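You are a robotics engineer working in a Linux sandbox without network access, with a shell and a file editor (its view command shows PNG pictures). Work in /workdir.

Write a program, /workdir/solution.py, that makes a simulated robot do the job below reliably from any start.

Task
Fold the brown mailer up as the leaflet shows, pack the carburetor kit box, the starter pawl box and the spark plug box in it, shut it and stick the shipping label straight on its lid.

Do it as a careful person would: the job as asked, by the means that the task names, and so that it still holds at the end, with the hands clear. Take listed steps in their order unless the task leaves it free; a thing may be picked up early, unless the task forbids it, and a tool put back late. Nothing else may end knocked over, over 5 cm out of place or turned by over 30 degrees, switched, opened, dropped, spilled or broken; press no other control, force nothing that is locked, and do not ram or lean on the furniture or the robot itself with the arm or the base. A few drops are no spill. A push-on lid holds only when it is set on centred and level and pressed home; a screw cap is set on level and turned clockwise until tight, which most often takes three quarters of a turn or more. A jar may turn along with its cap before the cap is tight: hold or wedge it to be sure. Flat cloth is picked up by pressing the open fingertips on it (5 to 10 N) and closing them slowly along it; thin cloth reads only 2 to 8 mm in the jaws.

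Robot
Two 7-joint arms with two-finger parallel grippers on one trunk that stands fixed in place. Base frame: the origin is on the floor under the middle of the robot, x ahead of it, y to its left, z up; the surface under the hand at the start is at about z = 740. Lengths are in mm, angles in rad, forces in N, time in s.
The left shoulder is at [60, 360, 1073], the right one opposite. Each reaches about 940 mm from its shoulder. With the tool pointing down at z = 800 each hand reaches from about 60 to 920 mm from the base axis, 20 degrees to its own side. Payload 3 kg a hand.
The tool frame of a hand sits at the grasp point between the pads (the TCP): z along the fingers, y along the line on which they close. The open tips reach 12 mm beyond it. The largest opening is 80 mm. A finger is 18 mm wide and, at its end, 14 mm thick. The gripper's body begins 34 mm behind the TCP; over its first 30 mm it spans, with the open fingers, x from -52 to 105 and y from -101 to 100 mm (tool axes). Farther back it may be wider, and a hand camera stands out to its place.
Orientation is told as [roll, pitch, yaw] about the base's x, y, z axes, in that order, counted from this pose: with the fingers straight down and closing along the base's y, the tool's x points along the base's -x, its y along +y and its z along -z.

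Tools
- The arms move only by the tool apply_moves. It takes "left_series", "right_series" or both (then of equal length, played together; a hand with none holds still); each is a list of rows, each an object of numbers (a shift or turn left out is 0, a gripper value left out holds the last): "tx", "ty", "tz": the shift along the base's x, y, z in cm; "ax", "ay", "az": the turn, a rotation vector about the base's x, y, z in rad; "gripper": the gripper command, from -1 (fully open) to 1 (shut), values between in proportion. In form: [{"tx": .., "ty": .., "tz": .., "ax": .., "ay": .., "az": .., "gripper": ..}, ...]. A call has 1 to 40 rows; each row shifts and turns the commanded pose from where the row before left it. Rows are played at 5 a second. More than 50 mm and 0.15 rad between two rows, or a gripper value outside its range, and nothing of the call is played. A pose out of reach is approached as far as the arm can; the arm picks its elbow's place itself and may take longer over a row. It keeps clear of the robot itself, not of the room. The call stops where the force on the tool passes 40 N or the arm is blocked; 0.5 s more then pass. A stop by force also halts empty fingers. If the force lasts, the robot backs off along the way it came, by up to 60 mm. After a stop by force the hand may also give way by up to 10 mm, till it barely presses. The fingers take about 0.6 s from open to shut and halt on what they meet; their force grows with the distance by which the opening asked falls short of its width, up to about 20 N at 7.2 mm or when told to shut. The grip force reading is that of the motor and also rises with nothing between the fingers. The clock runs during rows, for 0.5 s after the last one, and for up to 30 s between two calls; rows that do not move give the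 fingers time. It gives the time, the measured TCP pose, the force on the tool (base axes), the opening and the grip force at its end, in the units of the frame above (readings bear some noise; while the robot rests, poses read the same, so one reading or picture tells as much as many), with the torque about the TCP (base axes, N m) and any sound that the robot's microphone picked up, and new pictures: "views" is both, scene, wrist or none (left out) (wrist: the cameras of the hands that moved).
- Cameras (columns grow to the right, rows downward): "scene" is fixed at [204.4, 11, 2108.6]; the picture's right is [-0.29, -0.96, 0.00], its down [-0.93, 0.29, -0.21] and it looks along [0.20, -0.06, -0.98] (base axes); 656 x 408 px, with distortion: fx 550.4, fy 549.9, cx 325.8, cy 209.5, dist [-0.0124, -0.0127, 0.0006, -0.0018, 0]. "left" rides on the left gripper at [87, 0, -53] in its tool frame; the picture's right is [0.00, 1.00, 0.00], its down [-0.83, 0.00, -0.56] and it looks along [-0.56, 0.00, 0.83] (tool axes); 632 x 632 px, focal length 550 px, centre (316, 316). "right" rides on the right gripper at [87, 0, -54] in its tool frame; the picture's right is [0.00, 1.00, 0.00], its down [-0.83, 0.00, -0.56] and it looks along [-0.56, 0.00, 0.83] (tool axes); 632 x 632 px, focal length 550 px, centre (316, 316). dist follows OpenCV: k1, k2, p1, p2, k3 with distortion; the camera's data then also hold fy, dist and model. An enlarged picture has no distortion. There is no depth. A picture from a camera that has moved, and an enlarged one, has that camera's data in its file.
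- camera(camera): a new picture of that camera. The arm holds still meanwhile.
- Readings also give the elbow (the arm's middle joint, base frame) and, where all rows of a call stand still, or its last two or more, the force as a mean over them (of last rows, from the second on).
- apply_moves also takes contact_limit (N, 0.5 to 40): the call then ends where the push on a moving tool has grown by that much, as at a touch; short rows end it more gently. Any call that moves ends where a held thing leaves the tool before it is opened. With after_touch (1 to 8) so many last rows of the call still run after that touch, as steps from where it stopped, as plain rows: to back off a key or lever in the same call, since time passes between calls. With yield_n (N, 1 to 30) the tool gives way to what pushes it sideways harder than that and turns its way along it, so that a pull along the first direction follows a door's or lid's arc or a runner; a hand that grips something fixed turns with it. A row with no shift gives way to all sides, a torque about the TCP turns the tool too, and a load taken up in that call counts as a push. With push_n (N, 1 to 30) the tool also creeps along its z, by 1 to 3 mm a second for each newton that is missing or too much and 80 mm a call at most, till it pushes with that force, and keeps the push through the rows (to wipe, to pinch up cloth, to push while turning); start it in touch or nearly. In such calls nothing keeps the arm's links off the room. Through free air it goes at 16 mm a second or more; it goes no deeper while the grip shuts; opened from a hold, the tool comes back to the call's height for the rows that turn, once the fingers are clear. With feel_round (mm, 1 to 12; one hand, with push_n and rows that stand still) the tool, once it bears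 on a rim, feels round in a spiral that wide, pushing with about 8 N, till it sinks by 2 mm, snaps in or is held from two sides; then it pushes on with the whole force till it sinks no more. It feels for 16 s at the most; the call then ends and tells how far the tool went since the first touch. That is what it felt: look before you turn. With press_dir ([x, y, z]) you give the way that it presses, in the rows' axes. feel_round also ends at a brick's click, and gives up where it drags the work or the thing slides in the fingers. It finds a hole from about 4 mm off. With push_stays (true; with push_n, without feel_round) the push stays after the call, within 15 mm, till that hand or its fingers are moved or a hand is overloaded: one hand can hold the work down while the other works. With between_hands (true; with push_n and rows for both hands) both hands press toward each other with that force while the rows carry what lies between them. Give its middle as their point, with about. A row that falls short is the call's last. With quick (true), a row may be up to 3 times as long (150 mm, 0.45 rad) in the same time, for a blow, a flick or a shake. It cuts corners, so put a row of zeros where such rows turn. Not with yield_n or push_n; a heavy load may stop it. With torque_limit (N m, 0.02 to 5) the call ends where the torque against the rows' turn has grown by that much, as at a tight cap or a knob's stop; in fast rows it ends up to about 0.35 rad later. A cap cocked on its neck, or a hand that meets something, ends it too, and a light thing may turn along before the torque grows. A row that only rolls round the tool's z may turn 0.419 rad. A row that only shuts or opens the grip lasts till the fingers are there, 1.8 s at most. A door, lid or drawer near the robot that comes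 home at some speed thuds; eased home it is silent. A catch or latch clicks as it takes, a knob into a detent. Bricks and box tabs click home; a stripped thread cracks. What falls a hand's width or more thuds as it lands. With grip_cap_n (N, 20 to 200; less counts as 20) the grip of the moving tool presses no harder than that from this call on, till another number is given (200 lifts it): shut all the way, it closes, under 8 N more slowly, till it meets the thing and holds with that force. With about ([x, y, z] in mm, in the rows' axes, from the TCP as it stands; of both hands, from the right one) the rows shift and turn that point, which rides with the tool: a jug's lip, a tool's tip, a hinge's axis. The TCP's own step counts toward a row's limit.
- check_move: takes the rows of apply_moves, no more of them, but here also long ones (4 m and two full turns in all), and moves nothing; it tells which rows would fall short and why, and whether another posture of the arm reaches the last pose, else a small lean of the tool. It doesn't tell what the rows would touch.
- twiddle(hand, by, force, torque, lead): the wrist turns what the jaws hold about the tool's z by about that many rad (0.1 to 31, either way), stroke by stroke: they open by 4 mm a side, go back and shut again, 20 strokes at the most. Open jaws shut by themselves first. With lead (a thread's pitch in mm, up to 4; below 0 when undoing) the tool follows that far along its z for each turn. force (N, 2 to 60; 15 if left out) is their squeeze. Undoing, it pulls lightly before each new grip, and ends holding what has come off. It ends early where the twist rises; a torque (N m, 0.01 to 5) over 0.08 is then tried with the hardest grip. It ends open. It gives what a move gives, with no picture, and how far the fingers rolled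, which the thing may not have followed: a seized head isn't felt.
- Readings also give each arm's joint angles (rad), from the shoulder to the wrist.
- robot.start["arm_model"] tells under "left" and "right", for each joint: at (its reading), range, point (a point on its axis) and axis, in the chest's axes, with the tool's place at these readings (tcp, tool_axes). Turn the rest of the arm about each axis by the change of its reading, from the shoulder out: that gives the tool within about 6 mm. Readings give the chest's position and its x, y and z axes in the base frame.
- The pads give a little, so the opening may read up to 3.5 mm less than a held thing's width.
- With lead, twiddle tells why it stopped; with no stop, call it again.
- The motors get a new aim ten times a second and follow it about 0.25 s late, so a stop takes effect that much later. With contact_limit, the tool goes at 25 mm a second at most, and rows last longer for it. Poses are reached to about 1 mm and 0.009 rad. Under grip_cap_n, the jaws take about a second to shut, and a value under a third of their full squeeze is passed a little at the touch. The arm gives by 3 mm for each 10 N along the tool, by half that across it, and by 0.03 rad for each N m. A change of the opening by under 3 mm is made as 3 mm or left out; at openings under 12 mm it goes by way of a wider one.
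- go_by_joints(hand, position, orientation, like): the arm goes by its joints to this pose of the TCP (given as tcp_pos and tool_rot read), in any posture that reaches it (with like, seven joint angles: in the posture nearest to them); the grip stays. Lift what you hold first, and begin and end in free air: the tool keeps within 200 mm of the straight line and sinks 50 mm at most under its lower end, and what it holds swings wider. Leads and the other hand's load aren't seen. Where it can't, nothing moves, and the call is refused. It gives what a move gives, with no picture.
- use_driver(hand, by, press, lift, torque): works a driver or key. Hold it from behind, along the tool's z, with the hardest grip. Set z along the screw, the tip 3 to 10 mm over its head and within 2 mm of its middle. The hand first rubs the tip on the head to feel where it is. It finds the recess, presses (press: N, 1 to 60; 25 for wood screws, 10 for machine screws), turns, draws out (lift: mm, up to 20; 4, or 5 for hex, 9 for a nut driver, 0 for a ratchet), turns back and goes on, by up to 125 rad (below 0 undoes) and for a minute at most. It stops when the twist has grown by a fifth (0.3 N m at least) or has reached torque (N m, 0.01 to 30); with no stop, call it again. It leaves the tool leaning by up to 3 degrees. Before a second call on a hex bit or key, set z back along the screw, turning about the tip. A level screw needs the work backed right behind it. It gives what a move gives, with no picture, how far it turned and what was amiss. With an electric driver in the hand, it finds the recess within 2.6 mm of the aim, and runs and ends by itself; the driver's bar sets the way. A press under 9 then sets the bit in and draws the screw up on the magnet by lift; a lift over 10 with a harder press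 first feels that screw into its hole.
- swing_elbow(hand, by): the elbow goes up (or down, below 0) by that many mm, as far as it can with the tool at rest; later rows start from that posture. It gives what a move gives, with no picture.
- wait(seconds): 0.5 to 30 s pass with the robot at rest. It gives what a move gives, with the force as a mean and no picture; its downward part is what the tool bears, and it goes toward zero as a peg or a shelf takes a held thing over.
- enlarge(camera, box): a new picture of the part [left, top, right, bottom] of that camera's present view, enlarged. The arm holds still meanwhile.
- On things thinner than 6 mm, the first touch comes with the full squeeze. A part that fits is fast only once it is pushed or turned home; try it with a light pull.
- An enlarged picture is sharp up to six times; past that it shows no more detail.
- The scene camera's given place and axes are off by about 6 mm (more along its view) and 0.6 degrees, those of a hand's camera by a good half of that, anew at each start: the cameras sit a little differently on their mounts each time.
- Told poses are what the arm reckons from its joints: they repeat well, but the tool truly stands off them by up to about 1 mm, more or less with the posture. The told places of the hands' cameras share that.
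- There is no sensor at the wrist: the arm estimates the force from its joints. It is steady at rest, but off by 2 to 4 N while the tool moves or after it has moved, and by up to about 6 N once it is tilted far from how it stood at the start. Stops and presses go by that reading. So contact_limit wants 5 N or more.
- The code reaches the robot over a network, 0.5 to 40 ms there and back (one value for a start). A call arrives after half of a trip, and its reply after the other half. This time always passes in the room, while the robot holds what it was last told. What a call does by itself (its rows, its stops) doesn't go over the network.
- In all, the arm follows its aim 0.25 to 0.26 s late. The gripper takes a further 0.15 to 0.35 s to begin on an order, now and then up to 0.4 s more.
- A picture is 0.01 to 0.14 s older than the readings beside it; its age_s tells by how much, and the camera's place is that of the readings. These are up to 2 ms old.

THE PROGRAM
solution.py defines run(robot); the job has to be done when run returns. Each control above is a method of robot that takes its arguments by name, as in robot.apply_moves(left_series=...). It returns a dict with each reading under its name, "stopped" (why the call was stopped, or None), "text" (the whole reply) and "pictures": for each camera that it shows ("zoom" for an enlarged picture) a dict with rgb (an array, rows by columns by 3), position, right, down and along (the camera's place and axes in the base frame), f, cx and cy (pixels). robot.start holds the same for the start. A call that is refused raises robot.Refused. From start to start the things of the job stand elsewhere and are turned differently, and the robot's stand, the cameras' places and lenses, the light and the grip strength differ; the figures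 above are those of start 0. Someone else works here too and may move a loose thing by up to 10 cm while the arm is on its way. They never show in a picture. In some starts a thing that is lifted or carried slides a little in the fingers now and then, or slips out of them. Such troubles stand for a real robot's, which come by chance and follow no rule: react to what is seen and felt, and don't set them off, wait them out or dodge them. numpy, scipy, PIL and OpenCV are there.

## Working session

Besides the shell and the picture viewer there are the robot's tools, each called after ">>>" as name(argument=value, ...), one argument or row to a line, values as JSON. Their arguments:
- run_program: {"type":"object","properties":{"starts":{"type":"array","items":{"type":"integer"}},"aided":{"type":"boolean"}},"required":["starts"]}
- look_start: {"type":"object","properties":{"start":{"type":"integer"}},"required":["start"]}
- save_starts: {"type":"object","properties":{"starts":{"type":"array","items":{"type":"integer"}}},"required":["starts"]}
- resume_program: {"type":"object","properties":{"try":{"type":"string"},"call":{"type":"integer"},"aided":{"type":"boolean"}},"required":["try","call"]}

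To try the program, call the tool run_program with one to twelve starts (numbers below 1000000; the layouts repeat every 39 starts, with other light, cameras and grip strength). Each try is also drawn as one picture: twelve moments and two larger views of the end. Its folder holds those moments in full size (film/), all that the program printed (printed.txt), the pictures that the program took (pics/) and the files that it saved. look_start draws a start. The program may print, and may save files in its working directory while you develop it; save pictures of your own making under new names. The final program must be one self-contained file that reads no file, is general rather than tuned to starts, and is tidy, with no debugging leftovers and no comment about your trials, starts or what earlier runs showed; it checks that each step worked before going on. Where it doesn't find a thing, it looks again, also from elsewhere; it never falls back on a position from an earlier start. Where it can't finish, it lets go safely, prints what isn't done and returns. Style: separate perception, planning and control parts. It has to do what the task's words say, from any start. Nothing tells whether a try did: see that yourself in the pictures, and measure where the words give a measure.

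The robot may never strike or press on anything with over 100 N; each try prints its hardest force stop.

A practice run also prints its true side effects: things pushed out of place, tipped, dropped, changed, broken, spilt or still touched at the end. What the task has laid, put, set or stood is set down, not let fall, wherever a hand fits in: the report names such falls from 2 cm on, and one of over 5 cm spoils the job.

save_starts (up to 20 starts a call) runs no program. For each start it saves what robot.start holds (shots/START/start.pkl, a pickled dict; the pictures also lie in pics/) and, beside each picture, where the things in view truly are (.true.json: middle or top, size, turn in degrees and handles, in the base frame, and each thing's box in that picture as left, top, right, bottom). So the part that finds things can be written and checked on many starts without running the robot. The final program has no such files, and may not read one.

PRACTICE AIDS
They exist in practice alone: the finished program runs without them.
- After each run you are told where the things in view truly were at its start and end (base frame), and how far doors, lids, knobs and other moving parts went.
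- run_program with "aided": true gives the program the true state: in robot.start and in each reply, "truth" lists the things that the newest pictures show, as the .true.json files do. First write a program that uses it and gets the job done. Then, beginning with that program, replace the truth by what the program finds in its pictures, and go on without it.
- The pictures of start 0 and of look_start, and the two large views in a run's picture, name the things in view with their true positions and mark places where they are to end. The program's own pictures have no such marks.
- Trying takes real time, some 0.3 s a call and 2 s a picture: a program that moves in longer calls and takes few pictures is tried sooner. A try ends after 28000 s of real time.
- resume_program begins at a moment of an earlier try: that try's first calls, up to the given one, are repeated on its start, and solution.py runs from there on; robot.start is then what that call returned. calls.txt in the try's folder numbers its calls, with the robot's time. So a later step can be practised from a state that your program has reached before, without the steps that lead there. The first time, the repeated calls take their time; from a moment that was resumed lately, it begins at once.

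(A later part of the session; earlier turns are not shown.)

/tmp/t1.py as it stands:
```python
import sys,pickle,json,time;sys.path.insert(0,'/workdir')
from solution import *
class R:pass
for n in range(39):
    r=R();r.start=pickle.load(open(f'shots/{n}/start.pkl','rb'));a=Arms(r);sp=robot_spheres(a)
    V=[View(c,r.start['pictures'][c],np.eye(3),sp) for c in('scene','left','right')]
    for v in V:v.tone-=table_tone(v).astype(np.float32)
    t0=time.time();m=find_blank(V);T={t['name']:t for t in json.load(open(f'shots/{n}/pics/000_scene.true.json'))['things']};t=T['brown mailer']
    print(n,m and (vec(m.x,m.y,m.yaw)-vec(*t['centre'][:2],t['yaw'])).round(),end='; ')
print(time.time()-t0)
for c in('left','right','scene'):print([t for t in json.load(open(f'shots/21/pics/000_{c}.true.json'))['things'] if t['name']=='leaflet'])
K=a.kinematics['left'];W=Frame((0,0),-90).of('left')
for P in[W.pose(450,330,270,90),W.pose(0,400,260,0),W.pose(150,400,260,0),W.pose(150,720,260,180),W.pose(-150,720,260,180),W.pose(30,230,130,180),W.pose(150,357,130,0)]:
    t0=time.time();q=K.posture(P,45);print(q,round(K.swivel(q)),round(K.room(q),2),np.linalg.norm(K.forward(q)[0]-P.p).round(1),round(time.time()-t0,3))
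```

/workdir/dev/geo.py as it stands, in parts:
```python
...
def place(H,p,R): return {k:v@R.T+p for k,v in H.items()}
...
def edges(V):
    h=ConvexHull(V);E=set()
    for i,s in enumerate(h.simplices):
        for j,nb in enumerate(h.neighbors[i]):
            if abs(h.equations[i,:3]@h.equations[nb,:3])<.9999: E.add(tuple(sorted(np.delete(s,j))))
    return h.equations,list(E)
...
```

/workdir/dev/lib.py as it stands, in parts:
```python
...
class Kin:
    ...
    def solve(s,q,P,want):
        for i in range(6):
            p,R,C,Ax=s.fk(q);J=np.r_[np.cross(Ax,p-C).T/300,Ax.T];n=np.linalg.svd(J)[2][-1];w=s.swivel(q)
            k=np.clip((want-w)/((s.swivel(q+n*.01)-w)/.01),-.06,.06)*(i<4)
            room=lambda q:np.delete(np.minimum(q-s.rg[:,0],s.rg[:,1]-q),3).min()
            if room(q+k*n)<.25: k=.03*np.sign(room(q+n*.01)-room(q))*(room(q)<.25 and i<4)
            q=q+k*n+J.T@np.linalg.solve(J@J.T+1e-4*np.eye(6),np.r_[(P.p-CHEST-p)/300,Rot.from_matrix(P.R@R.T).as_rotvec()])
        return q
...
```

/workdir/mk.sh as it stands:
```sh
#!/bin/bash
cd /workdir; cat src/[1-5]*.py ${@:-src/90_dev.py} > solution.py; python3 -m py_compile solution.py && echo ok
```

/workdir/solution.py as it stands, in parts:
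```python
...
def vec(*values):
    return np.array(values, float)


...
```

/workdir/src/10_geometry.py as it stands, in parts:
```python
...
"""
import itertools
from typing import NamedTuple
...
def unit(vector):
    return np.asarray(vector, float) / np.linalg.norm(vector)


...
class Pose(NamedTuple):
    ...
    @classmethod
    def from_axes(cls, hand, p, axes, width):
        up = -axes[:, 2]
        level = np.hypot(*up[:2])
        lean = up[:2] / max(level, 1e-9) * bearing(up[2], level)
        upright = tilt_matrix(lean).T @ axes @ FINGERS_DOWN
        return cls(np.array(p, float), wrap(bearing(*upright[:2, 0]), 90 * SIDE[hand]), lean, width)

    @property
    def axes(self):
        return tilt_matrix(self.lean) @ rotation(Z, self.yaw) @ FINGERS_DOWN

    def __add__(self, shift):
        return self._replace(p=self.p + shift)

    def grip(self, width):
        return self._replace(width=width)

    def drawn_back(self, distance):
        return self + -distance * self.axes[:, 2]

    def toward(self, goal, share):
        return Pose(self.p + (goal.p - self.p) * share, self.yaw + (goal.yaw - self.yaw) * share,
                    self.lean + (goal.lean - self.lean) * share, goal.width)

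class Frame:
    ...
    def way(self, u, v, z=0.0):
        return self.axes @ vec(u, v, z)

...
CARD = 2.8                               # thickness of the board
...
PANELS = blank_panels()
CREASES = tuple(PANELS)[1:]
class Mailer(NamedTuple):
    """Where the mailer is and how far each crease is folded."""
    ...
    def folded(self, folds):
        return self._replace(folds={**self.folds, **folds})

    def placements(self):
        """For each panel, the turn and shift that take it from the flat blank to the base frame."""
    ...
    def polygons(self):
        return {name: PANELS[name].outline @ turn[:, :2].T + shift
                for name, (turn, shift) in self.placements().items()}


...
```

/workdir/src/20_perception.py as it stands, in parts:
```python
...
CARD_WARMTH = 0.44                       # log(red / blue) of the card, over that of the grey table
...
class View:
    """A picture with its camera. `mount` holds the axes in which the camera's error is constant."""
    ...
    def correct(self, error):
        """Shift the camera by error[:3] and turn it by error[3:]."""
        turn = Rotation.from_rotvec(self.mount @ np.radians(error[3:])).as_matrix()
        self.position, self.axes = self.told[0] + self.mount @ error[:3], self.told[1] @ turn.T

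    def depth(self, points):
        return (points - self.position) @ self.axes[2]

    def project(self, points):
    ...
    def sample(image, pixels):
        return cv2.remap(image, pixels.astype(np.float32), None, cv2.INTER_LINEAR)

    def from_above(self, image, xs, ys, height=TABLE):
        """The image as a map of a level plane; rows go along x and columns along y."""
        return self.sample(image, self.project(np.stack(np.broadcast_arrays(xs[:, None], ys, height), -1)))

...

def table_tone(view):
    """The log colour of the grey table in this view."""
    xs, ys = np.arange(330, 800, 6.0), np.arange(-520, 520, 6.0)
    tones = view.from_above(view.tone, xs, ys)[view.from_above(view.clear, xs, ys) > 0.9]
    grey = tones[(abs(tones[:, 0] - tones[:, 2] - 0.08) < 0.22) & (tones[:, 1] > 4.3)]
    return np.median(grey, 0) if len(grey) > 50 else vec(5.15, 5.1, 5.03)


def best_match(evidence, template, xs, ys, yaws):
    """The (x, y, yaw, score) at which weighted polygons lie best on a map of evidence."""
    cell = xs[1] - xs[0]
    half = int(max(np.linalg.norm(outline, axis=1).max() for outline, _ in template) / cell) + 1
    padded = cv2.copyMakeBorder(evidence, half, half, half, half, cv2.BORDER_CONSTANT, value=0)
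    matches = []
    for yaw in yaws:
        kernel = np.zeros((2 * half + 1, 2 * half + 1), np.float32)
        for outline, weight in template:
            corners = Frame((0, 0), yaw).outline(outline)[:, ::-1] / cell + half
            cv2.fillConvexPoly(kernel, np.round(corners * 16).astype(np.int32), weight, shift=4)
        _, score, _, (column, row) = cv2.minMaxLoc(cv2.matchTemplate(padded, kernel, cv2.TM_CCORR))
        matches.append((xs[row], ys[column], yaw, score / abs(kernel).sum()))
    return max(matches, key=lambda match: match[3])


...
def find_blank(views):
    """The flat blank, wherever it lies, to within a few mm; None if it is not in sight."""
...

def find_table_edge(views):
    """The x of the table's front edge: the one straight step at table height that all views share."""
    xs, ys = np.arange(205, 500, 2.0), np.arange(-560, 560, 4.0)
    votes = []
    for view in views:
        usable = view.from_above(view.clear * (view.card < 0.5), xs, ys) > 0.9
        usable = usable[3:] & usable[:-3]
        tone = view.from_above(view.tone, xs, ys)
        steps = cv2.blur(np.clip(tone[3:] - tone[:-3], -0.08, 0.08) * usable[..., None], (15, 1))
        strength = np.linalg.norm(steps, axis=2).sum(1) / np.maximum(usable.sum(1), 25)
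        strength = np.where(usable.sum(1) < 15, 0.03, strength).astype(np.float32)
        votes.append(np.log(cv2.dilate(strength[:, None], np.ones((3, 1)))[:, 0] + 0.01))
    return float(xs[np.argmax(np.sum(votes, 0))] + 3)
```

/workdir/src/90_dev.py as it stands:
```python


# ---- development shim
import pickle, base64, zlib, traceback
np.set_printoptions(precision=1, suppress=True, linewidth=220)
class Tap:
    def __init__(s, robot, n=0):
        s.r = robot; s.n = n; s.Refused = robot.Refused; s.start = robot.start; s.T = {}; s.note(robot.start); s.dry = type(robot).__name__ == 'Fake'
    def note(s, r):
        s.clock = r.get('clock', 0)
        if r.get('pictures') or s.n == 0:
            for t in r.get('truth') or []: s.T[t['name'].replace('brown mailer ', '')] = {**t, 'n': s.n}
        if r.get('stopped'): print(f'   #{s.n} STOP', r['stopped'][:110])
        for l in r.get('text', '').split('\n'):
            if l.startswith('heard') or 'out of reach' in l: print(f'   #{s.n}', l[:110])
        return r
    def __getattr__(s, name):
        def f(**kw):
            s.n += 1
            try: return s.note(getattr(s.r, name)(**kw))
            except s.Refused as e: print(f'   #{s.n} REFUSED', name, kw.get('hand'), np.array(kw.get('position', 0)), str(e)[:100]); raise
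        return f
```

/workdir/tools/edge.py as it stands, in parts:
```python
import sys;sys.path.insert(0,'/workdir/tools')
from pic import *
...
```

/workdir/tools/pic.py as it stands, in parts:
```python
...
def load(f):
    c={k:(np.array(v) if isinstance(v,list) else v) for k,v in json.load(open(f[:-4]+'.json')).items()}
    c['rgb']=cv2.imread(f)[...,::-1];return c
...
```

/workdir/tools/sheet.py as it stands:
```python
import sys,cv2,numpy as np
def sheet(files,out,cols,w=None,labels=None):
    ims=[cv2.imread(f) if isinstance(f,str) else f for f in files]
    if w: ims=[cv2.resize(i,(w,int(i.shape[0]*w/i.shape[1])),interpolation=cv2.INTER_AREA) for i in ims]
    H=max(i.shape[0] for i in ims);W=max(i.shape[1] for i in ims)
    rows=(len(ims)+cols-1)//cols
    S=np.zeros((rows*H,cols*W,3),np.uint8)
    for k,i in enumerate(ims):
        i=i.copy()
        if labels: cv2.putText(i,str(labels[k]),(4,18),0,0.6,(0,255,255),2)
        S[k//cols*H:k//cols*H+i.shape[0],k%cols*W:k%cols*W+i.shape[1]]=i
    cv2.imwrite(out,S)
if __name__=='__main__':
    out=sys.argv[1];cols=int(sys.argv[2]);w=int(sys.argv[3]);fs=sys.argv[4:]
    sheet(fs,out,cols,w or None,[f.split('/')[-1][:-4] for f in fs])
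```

View /workdir/v/a.png

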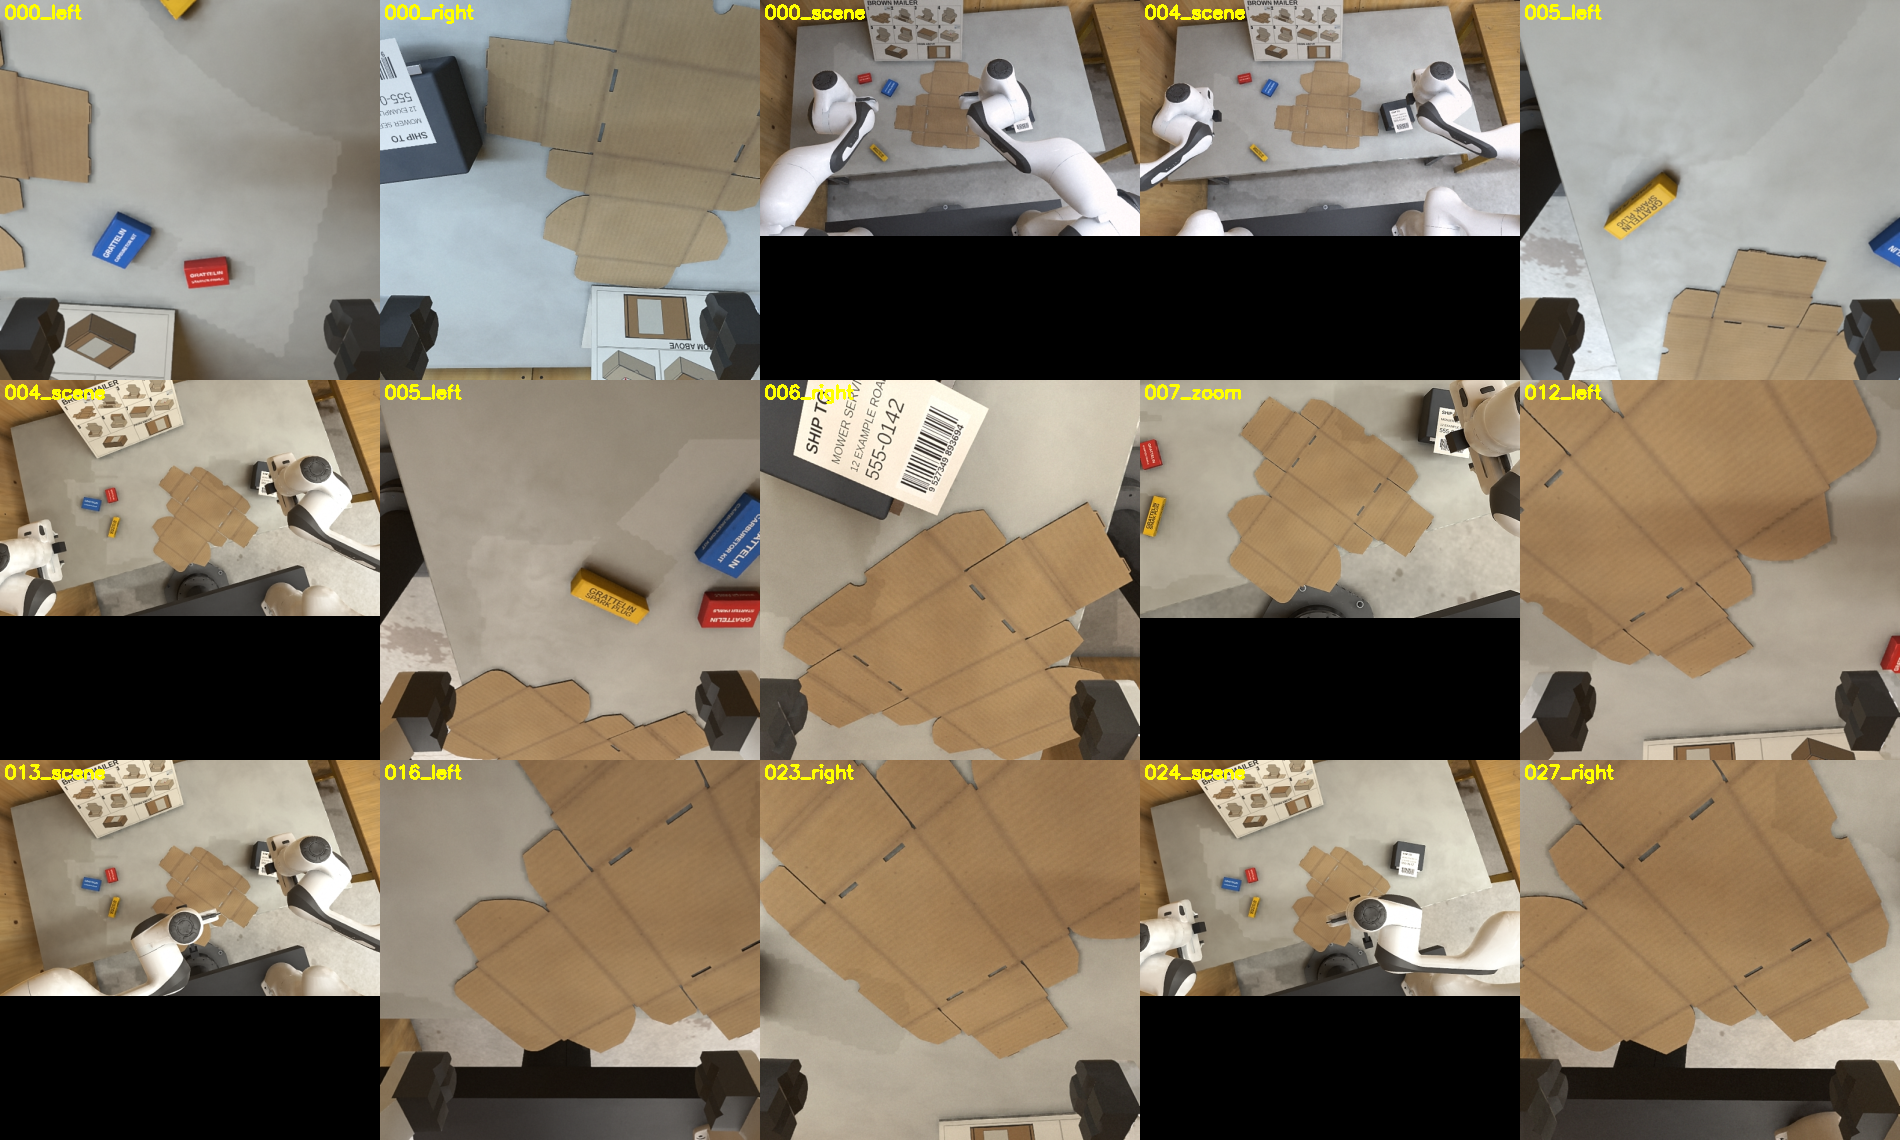

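```bash
cd /workdir; python3 - <<'E'
import re
s=open('src/20_perception.py').read()
a=s.index('def table_tone');b=s.index('def best_match')
s=s[:a]+'''def table_tone(view):
    """The log colour of the table in this view: the least warm of the large bright areas."""
    xs, ys = np.arange(330, 800, 5.0), np.arange(-540, 540, 5.0)
    tones = view.from_above(view.tone, xs, ys)[view.from_above(view.clear, xs, ys) > 0.9]
    tones = tones[tones[:, 1] > 4.4]
    if len(tones) < 100:
        return vec(5.15, 5.1, 5.03)
    warmth = tones[:, 0] - tones[:, 2]
    return np.median(tones[abs(warmth - np.percentile(warmth, 10)) < 0.15], 0)


'''+s[b:]
open('src/20_perception.py','w').write(s)
E
./mk.sh; cat > /tmp/t2.py <<'E'
import sys,pickle,json,time;sys.path.insert(0,'/workdir')
from solution import *
np.set_printoptions(precision=2)
for n in(4,7,15,22,28,33,35):
    shots,T=pickle.load(open(f'runs/064_start{n}/survey.pkl','rb'));V=[View(*s) for s in shots]
    out={}
    for v in V:
        t=table_tone(v);v.tone-=t.astype(np.float32);out.setdefault(v.camera,[]).append(f'{t[0]-t[2]:.2f}/{t[1]:.1f}')
    print(n,out if n<20 else '','edge',find_table_edge(V),[find_table_edge([v]) for v in V])
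print({k:v for k,v in shots[6][1].items() if k!='rgb'},shots[6][1]['rgb'].shape,shots[3][1]['along'])
E
python3 /tmp/t2.py; python3 /tmp/t1.py | head -1
```

```text
ok
4 {'scene': ['0.15/4.9', '0.12/5.0', '0.11/5.0', '0.11/4.9', '0.14/4.9'], 'left': ['0.17/5.0', '0.11/5.1', '0.12/5.1', '0.11/5.2'], 'right': ['0.13/5.1', '0.09/5.2', '0.12/5.2', '0.10/5.2']} edge 406.0 [410.0, 404.0, 208.0, 412.0, 406.0, 398.0, 410.0, 438.0, 412.0, 260.0, 208.0, 410.0, 264.0]
7 {'scene': ['0.21/4.9', '0.17/5.0', '0.18/4.9', '0.16/5.0', '0.19/4.9'], 'left': ['0.22/4.8', '0.15/5.1', '0.16/5.0', '0.15/5.1'], 'right': ['0.10/5.1', '0.09/5.1', '0.10/5.1', '0.10/5.1']} edge 402.0 [276.0, 208.0, 208.0, 276.0, 404.0, 396.0, 398.0, 446.0, 402.0, 254.0, 208.0, 398.0, 258.0]
15 {'scene': ['0.09/5.1', '0.06/5.1', '0.04/5.2', '0.05/5.2', '0.07/5.1'], 'left': ['0.18/5.2', '0.13/5.3', '0.14/5.4', '0.14/5.4'], 'right': ['0.18/5.3', '0.21/5.2', '0.20/5.3', '0.19/5.3']} edge 274.0 [384.0, 208.0, 208.0, 282.0, 406.0, 400.0, 282.0, 402.0, 392.0, 258.0, 402.0, 280.0, 268.0]
22  edge 350.0 [344.0, 208.0, 494.0, 344.0, 352.0, 346.0, 344.0, 460.0, 344.0, 242.0, 208.0, 344.0, 242.0]
28  edge 248.0 [246.0, 208.0, 430.0, 248.0, 430.0, 304.0, 244.0, 476.0, 248.0, 244.0, 208.0, 248.0, 246.0]
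33  edge 306.0 [304.0, 486.0, 208.0, 304.0, 306.0, 302.0, 238.0, 472.0, 304.0, 248.0, 484.0, 244.0, 244.0]
35  edge 450.0 [282.0, 208.0, 208.0, 446.0, 452.0, 448.0, 444.0, 450.0, 446.0, 246.0, 452.0, 446.0, 248.0]
{'position': array([ 513.3, -295.3, 1746.4]), 'right': array([ 0.86, -0.51,  0.  ]), 'down': array([-0.49, -0.82, -0.29]), 'along': array([ 0.15,  0.25, -0.96]), 'f': 796.0, 'cx': 357.9, 'cy': 179.2, 'age_s': 0.105} (412, 656, 3) [ 0.15  0.25 -0.96]
0 [2. 1. 0.]; 1 [-5.  2. -2.]; 2 [ 3.  7. -2.]; 3 [ 0.  5. -1.]; 4 [13. 13. -2.]; 5 [-6. -9.  0.]; 6 [  6. -12.   3.]; 7 [1. 0. 0.]; 8 [  5. -17.   1.]; 9 [ 0. -2.  1.]; 10 [4. 2. 0.]; 11 [-2.  9. -1.]; 12 [ 5. 15. -2.]; 13 [3. 2. 1.]; 14 [ 1.  9. -2.]; 15 [-7. -4.  1.]; 16 [-5. -1.  0.]; 17 [ 1. -1.  0.]; 18 [ 3. -7.  1.]; 19 [-14.   1.   0.]; 20 [-7. -3. -1.]; 21 [17. -2. -1.]; 22 [-3. -3.  0.]; 23 [ 3.  5. -1.]; 24 [-1. -3.  1.]; 25 [-0. -3.  0.]; 26 [-0.  2.  1.]; 27 [-1.  8.  1.]; 28 [ 0. -7.  0.]; 29 [-8.  2.  1.]; 30 [ 0. -1.  0.]; 31 [10. 14.  0.]; 32 [ 2. -6.  1.]; 33 [1. 7. 0.]; 34 [10.  0.  0.]; 35 [1. 3. 0.]; 36 [3. 4. 0.]; 37 [-0. -1.  1.]; 38 [1. 1. 0.]; 0.2578761577606201
```

```bash
cd /workdir; cat > /tmp/t3.py <<'E'
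import sys,pickle,json,time;sys.path.insert(0,'/workdir');sys.path.insert(0,'/workdir/tools')
from solution import *
from sheet import sheet
ims=[]
for n in(7,15,33,28):
    shots,T=pickle.load(open(f'runs/064_start{n}/survey.pkl','rb'));V=[View(*s) for s in shots]
    xs,ys=np.arange(950,150,-3.),np.arange(560,-560,-3.)
    for i in(3,4,5,9,12):
        im=V[i].from_above(shots[i][1]['rgb'][...,::-1]*(V[i].clear[...,None]*.6+.4).astype(np.float32),xs,ys).astype(np.uint8)
        for x in range(200,900,100):cv2.putText(im,f'-{x}',(0,int((950-x)/3)+3),0,.35,(0,255,255))
        ims.append(im)
sheet(ims,'v/a.png',5)
E
python3 /tmp/t3.py
```

```text
(no output)
```

View /workdir/v/a.png

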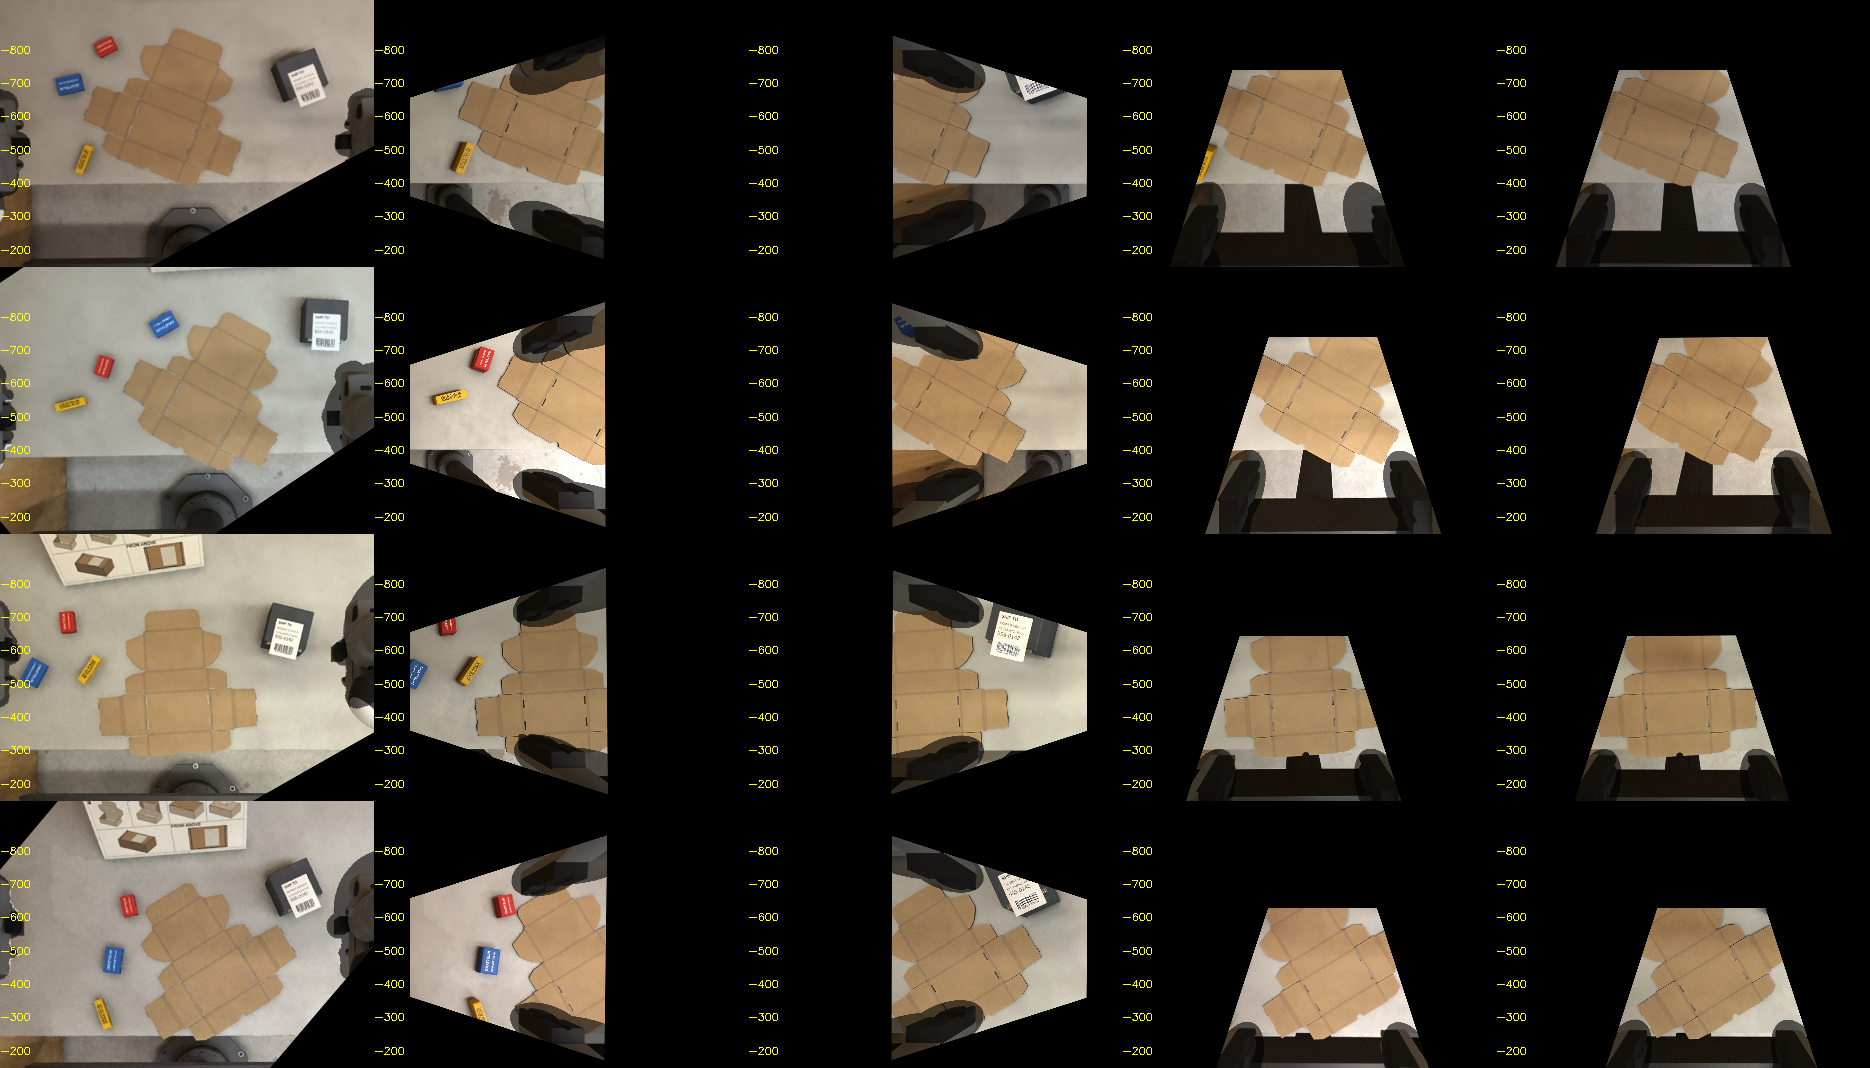

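```bash
cd /workdir; python3 - <<'E'
s=open('src/20_perception.py').read()
a=s.index('def find_table_edge')
s=s[:a]+'''def find_table_edge(views):
    """The x of the table's front edge: the farthest straight step that the cameras agree on."""
    xs, ys = np.arange(205, 520, 2.0), np.arange(-560, 560, 4.0)
    lengths = {}
    for view in views:
        usable = view.from_above(view.clear * (view.card < 0.5), xs, ys) > 0.9
        tone = view.from_above(view.tone, xs, ys)
        steps = np.clip(tone[3:] - tone[:-3], -0.08, 0.08) * (usable[3:] & usable[:-3])[..., None]
        strength = np.maximum(np.linalg.norm(cv2.blur(steps, (15, 1)), axis=2) - 0.03, 0).sum(1)
        lengths.setdefault(view.camera, []).append(cv2.dilate(strength[:, None], np.ones((3, 1)))[:, 0])
    support = np.sum([np.sqrt(np.max(found, 0)) for found in lengths.values()], 0)
    last = np.flatnonzero(support > 0.7 * support.max())[-1]
    first = max(last - 6, 0)
    return float(xs[first + np.argmax(support[first:last + 1])] + 4)


def outline_samples():
    """Points along the outline of every panel: the panel's index, the point, and the edge's way."""
    samples = []
    for index, panel in enumerate(PANELS.values()):
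        for start, end in zip(panel.outline, np.roll(panel.outline, -1, 0)):
            count = int(np.linalg.norm(end - start) / 8)
            samples += [(index, start + (end - start) * (k + 0.5) / count, unit(end - start))
                        for k in range(count)]
    return [np.array(column) for column in zip(*samples)]


EDGE_PANEL, EDGE_POINT, EDGE_WAY = outline_samples()


def edge_points(mailer):
    """The outline samples in the base frame, with their edges' ways and their panels' normals."""
    turns, shifts = (np.array(part)[EDGE_PANEL] for part in zip(*mailer.placements().values()))
    return (np.einsum("nij,nj->ni", turns[..., :2], EDGE_POINT) + shifts,
            np.einsum("nij,nj->ni", turns[..., :2], EDGE_WAY), turns[..., 2])


def draw_mailer(view, mailer, shrink=1):
    mask = np.zeros(view.clear[::shrink, ::shrink].shape, np.float32)
    for polygon in mailer.polygons().values():
        if view.depth(polygon).min() > 10:
            cv2.fillConvexPoly(mask, np.round(view.project(polygon) * 16 / shrink).astype(np.int32), 1, shift=4)
    return mask


class Matches(NamedTuple):
    """Outline samples, and where a view shows their edges."""

    index: np.ndarray
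    face: np.ndarray
    pixel: np.ndarray
    across: np.ndarray
    expected: int


def match_outline(view, mailer, reach):
    """Look for the mailer's silhouette within `reach` mm of where it is expected."""
    points, ways, normals = edge_points(mailer)
    pixels = view.project(points)
    scale = view.focal[0] / np.maximum(view.depth(points), 1)[:, None]
    along = view.project(points + ways) - pixels
    across = along[:, ::-1] * (1, -1) / (np.linalg.norm(along, axis=1, keepdims=True) + 1e-9) * scale
    sides = view.sample(draw_mailer(view, mailer), pixels[:, None] + across[:, None] * [[-4], [4]])
    outward = sides[:, 0] - sides[:, 1]
    across *= np.sign(outward)[:, None]
    face = np.sign(((view.project(points + normals) - pixels) * across).sum(1)) * CARD / 2
    pixels = view.project(points + normals * face[:, None])

    offsets = np.arange(-reach - 2, reach + 2.1, 0.5)
    lines = pixels[:, None] + across[:, None] * offsets[:, None]
    in_sight = (abs(outward) > 0.9) & (view.sample(view.clear, lines).min(1) > 0.9) & (scale[:, 0] < 12)
    profile = np.mean([view.sample(view.card, lines + along[:, None] * shift) for shift in (-2, 0, 2)], 0)
    drop = cv2.filter2D(profile, -1, vec(1, 1, 1, 1, 0, -1, -1, -1, -1)[None] / 4)
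    best = 4 + np.argmax((drop * (1 - 0.4 * (offsets / reach) ** 2))[:, 4:-4], 1)
    before, peak, after = (drop[np.arange(len(best)), best + step] for step in (-1, 0, 1))
    offset = offsets[best] + np.clip(0.25 * (after - before) / np.maximum(2 * peak - before - after, 1e-3), -0.5, 0.5)
    index = np.flatnonzero(in_sight & (peak > 0.35))
    return Matches(index, face[index], (pixels + across * offset[:, None])[index],
                   (across / scale ** 2)[index], int(in_sight.sum()))


CAMERA_SPREAD = {"scene": vec(6, 6, 9, 0.6, 0.6, 0.6),
                 "left": vec(3.5, 3.5, 3.5, 0.4, 0.4, 0.4),
                 "right": vec(3.5, 3.5, 3.5, 0.4, 0.4, 0.4)}


def fit_outline(views, mailer, spread, camera_errors=None, reaches=(9, 5, 3)):
    """Move the mailer, and the creases named in `spread`, till its outline lies on the pictures.

    With `camera_errors` given, the errors of those cameras are fitted too, in place.
    Returns the mailer and the share of the expected outline that was found.
    """
    creases, cameras = list(spread), list(camera_errors or ())
    sigma = np.concatenate([(8, 8, 4), list(spread.values()), *(CAMERA_SPREAD[name] for name in cameras)])
    prior = np.concatenate([mailer[:3], [mailer.folds[name] for name in creases], np.zeros(6 * len(cameras))])

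    def unpack(values):
        for name, error in zip(cameras, values[3 + len(creases):].reshape(-1, 6)):
            camera_errors[name] = error
        for view in views:
            if view.camera in cameras:
                view.correct(camera_errors[view.camera])
        return Mailer(*values[:3], mailer.folds).folded(dict(zip(creases, values[3:])))

    def misses(values):
        points, _, normals = edge_points(unpack(values))
        return np.concatenate([
            ((view.project(points[m.index] + normals[m.index] * m.face[:, None]) - m.pixel) * m.across).sum(1)
            for view, m in zip(views, matches)])

    values = prior.copy()
    for reach in reaches:
        matches = [match_outline(view, unpack(values), reach) for view in views]
        miss = misses(values)
        jacobian = np.array([(misses(values + step) - miss) / 0.01 for step in np.diag(sigma * 0.01)]).T
        change = np.zeros(len(values))
        for tolerance in (reach, reach / 2, reach / 4, reach / 4):
            weight = 0.3 / (1 + ((miss + jacobian @ change) / tolerance) ** 2) ** 2
            change = np.linalg.solve((jacobian.T * weight) @ jacobian + np.eye(len(values)),
                                     (prior - values) / sigma - (jacobian.T * weight) @ miss)
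        values = values + change * sigma
    found = np.sum(abs(misses(values)) < 2)
    return unpack(values), found / max(sum(m.expected for m in matches), 30)
'''
s=s.replace('''    @property
    def warmth(self):
        """0 for grey things, about 1 for the card, more for wood and the warm-coloured boxes."""
        return (self.tone[..., 0] - self.tone[..., 2]) / CARD_WARMTH

    @property
    def card(self):
        warmth = self.warmth
''','''    @functools.cached_property
    def card(self):
        """1 where the picture has the card's colour; 0 for grey things and for stronger colours."""
        warmth = (self.tone[..., 0] - self.tone[..., 2]) / CARD_WARMTH
''')
open('src/20_perception.py','w').write(s)
E
sed -i 's/^import itertools/import functools\nimport itertools/' src/10_geometry.py
cat >> src/90_dev.py <<'E'
def true_mailer(T, old=None):
    m = T['brown mailer']; folds = dict(old.folds) if old else dict.fromkeys(CREASES, 0.)
    folds.update({k: T[k]['now'] for k in CREASES if k in T})
    M = Mailer(*m['centre'][:2], m['yaw'], folds); new = [k for k in CREASES if k in T and T[k].get('n') == m.get('n')]
    def res(v):
        pl = Mailer(*v, folds).placements(); r = [v[0] - M.x, v[1] - M.y, v[2] - M.yaw]
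        for k in new:
            R, t = pl[k]; a = np.array(T[k]['axis']); d = R[:, :2] @ PANELS[k].pivot + t - T[k]['pivot']; w = R[:, :2] @ PANELS[k].axis
            if PANELS[k].parent == 'base' or max(abs(f) for f in folds.values()) < 2:
                r += list(np.cross(a, w)[2:] * 100)
                mid = np.array(PANELS[k].pivot, float)
                if k[0] in 'lr': mid[1] = {'ont ear': -94, 'ack ear': 94, 'id wing': 184}.get(k[-7:], 0)
                r += [np.cross(R[:, :2] @ mid + t - T[k]['pivot'], w)[2]]
        return r
    return Mailer(*least_squares(res, M[:3]).x, folds)
E
./mk.sh; cat > /tmp/t2.py <<'E'
import sys,pickle,json,time;sys.path.insert(0,'/workdir')
from solution import *
np.set_printoptions(precision=1)
RES={}
for n in(4,7,15,22,28,33,35):
    shots,T=pickle.load(open(f'runs/064_start{n}/survey.pkl','rb'));V=[View(*s) for s in shots]
    for v in V:v.tone-=table_tone(V[{'scene':3,'left':4,'right':5}[v.camera]] if 0 else View(*shots[{'scene':3,'left':4,'right':5}[v.camera]])).astype(np.float32)
    m=find_blank(V[3:6]);t0=time.time();U=V[4:8]+[V[9],V[10],V[12]];E={c:np.zeros(6) for c in CAMERA_SPREAD}
    f,q=fit_outline(U,m,{},E,(25,12,6,3,3));dt=time.time()-t0;tm=true_mailer(T)
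    for v in V:v.correct(E[v.camera])
    print(n,vec(*f[:3])-tm[:3],round(q,2),round(dt,2),*E.values(),find_table_edge(V[3:]))
    print('   single',*[vec(*fit_outline([v],f,{})[0][:3])-f[:3] for v in V[1:3]+U])
    for v in U:
        M=match_outline(v,f,3);P,W,N=edge_points(f);r=((M.pixel-v.project(P[M.index]+N[M.index]*M.face[:,None]))*M.across).sum(1)
        for i,x,fc in zip(M.index,r,M.face):RES.setdefault((list(PANELS)[EDGE_PANEL[i]].replace('left ','').replace('right ',''),tuple(abs(EDGE_WAY[i]).round(1)),'top' if fc>0 else 'bot'),[]).append(x)
for k in sorted(RES):
    if len(RES[k])>25:print(k[0],np.array(k[1]),k[2],len(RES[k]),f'{np.median(RES[k]):.1f}±{np.std(RES[k]):.1f}',end=' | ')
E
python3 /tmp/t2.py
```

```text
ok
4 [-31.6  -4.4  -0.1] 0.91 0.42 [  2.5  -1.3 -10.   -0.4   0.6  -0.5] [ 1.  -0.9 -0.7  0.1  0.   0.5] [ 1.9  0.4 -0.1 -0.1 -0.4  0.3] 401.0
   single [0. 0. 0.] [ 0.3  0.9 -0.1] [ 0.2 -0.5  0. ] [-0.  0.  0.] [-0. -0.  0.] [ 0.3 -0.3 -0. ] [ 0.4 -0.2  0.1] [-1.   1.3 -0. ] [-0.6  0.5  0. ]
7 [-29.4  11.6  -0.4] 0.93 0.42 [ 1.9 -0.6 -4.7 -0.   0.2 -0.8] [-6.5 -4.2  8.2 -0.1  0.   0.1] [ 0.8  1.1 -0.4  0.  -0.1  0.2] 403.0
   single [ 0.1 -1.1  0.2] [ 1.1  3.2 -0.2] [-0.3 -1.3  0. ] [ 1.   1.7 -0.1] [-0. -0.  0.] [-0.2 -1.   0.1] [ 0.5 -0.9  0.1] [-0.7  1.5 -0.1] [-0.1  0.5 -0.1]
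15 [-27.5  15.1  -0.1] 0.89 0.39 [  4.1   0.  -14.3   0.1  -0.3  -0.9] [ 0.2 -2.1 -1.7 -0.2  0.3  0.4] [ 4.5  0.2 -5.  -0.  -0.4  0.1] 403.0
   single [ 1.   1.1 -0.2] [ 0.1 -1.3  0. ] [ 0.4  0.9 -0. ] [-0.6 -0.9  0. ] [-0. -0.  0.] [ 0.5  0.5 -0. ] [ 1.7  2.4 -0.1] [-0.3 -0.3  0.1] [-0.5 -0.1 -0. ]
22 [-0.3  0.7 -0.2] 0.9 0.41 [  1.    2.3 -15.3   0.1  -0.1  -0.4] [ 4.  -0.5 -2.5  0.1  0.2  0.4] [-2.2  2.1  3.2  0.1  0.3 -0.2] 355.0
   single [0. 0. 0.] [ 0.1 -0.3  0.1] [ 0.1 -0.1  0. ] [ 0.2  0.3 -0. ] [ 0. -0.  0.] [-0.6 -0.8 -0.1] [ 0.4 -1.   0.1] [-0.2  0.5  0.1] [0.8 1.  0.1]
28 [-25.7 -16.9  -0. ] 0.92 0.39 [  3.1   3.8 -13.    0.3  -0.   -0.3] [ 2.3  2.  -2.4 -0.1 -0.1 -0.1] [ 0.9 -0.8 -0.4 -0.  -0.2  0.1] 249.0
   single [-0.1  1.8 -0.2] [ 0.4 -0.9  0. ] [ 0.4 -0.3  0.2] [ 0.5 -1.  -0. ] [ 0. -0.  0.] [ 0.2  0.3 -0. ] [ 0.1  0.1 -0. ] [ 0.1  0.3 -0.1] [-0.5  0.3  0. ]
33 [-31.5  -2.1   0.2] 0.95 0.4 [ 2.1 -1.1 -3.9 -0.3  0.2  0. ] [ 0.9 -1.9 -3.1 -0.2 -0.   0.1] [-2.7 -0.8  0.4  0.1  0.  -0.2] 305.0
   single [ 0.1  2.  -0. ] [ 0.7 -1.8 -0. ] [ 0.1  0.5 -0.1] [ 0.7 -0.8 -0.1] [-0.  0. -0.] [-0.2  0.7 -0.1] [-0.2  0.4 -0. ] [-0.1 -0.5  0.1] [-0.1 -0.5  0. ]
35 [-31.7   7.1   0.3] 0.86 0.39 [  2.8   1.6 -11.9  -0.2  -0.   -0. ] [ 3.9 -0.5  1.9 -0.1 -0.1 -0.1] [-1.7 -1.7  3.4 -0.2  0.4 -0. ] 453.0
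   single [ 0.2  1.6 -0.3] [ 0.1 -1.2 -0. ] [-0.4 -1.1 -0.2] [-0.1 -0.   0. ] [-0.  0. -0.] [-0.4  0.3 -0. ] [-2.5  1.2 -0.1] [ 0.5 -0.5  0.1] [ 0.7 -0.3 -0. ]
back ear [0. 1.] bot 73 -0.1±0.7 | back ear [0. 1.] top 351 -0.2±0.7 | back ear [0.9 0.5] bot 75 -0.1±0.6 | back ear [0.9 0.5] top 175 -0.2±0.7 | back ear [1.  0.1] bot 142 -0.1±0.8 | back ear [1.  0.1] top 214 -0.1±0.5 | front ear [0. 1.] bot 59 -0.1±1.0 | front ear [0. 1.] top 231 -0.2±0.8 | front ear [0.9 0.5] top 133 -0.0±0.8 | front ear [1.  0.1] bot 44 0.1±0.5 | front ear [1.  0.1] top 175 0.1±0.9 | front wall [1. 0.] bot 118 -0.1±0.3 | front wall [1. 0.] top 447 -0.1±0.8 | inner wall [0. 1.] bot 132 -0.6±1.4 | inner wall [0. 1.] top 330 -0.3±1.3 | inner wall [0.2 1. ] top 57 -1.1±0.5 | inner wall [1. 0.] bot 310 -0.2±0.5 | inner wall [1. 0.] top 513 -0.1±0.6 | lid [0. 1.] top 41 0.1±0.5 | lid [1. 0.] top 26 0.4±0.4 | lid wing [0. 1.] bot 37 0.3±0.5 | lid wing [0. 1.] top 209 0.2±0.5 | lid wing [0.5 0.9] bot 95 0.4±0.5 | lid wing [0.5 0.9] top 125 0.3±0.6 | lid wing [0.7 0.7] bot 84 -0.0±0.5 | lid wing [0.7 0.7] top 80 -0.2±0.6 | lid wing [0.8 0.5] bot 94 0.3±0.5 | lid wing [0.8 0.5] top 78 0.3±0.6 | lid wing [0.9 0.3] bot 30 0.2±0.6 | lid wing [0.9 0.3] top 360 0.1±0.6 | lid wing [1.  0.3] top 30 0.7±0.7 | outer wall [1. 0.] bot 65 -0.2±0.6 | outer wall [1. 0.] top 126 -0.2±0.6 | tuck flap [0. 1.] bot 49 -0.2±0.4 | tuck flap [0. 1.] top 152 -0.1±0.5 | tuck flap [0.4 0.9] top 38 0.5±0.5 | tuck flap [0.9 0.4] top 39 0.6±0.5 | tuck flap [1. 0.] top 330 0.1±0.4 | 
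```

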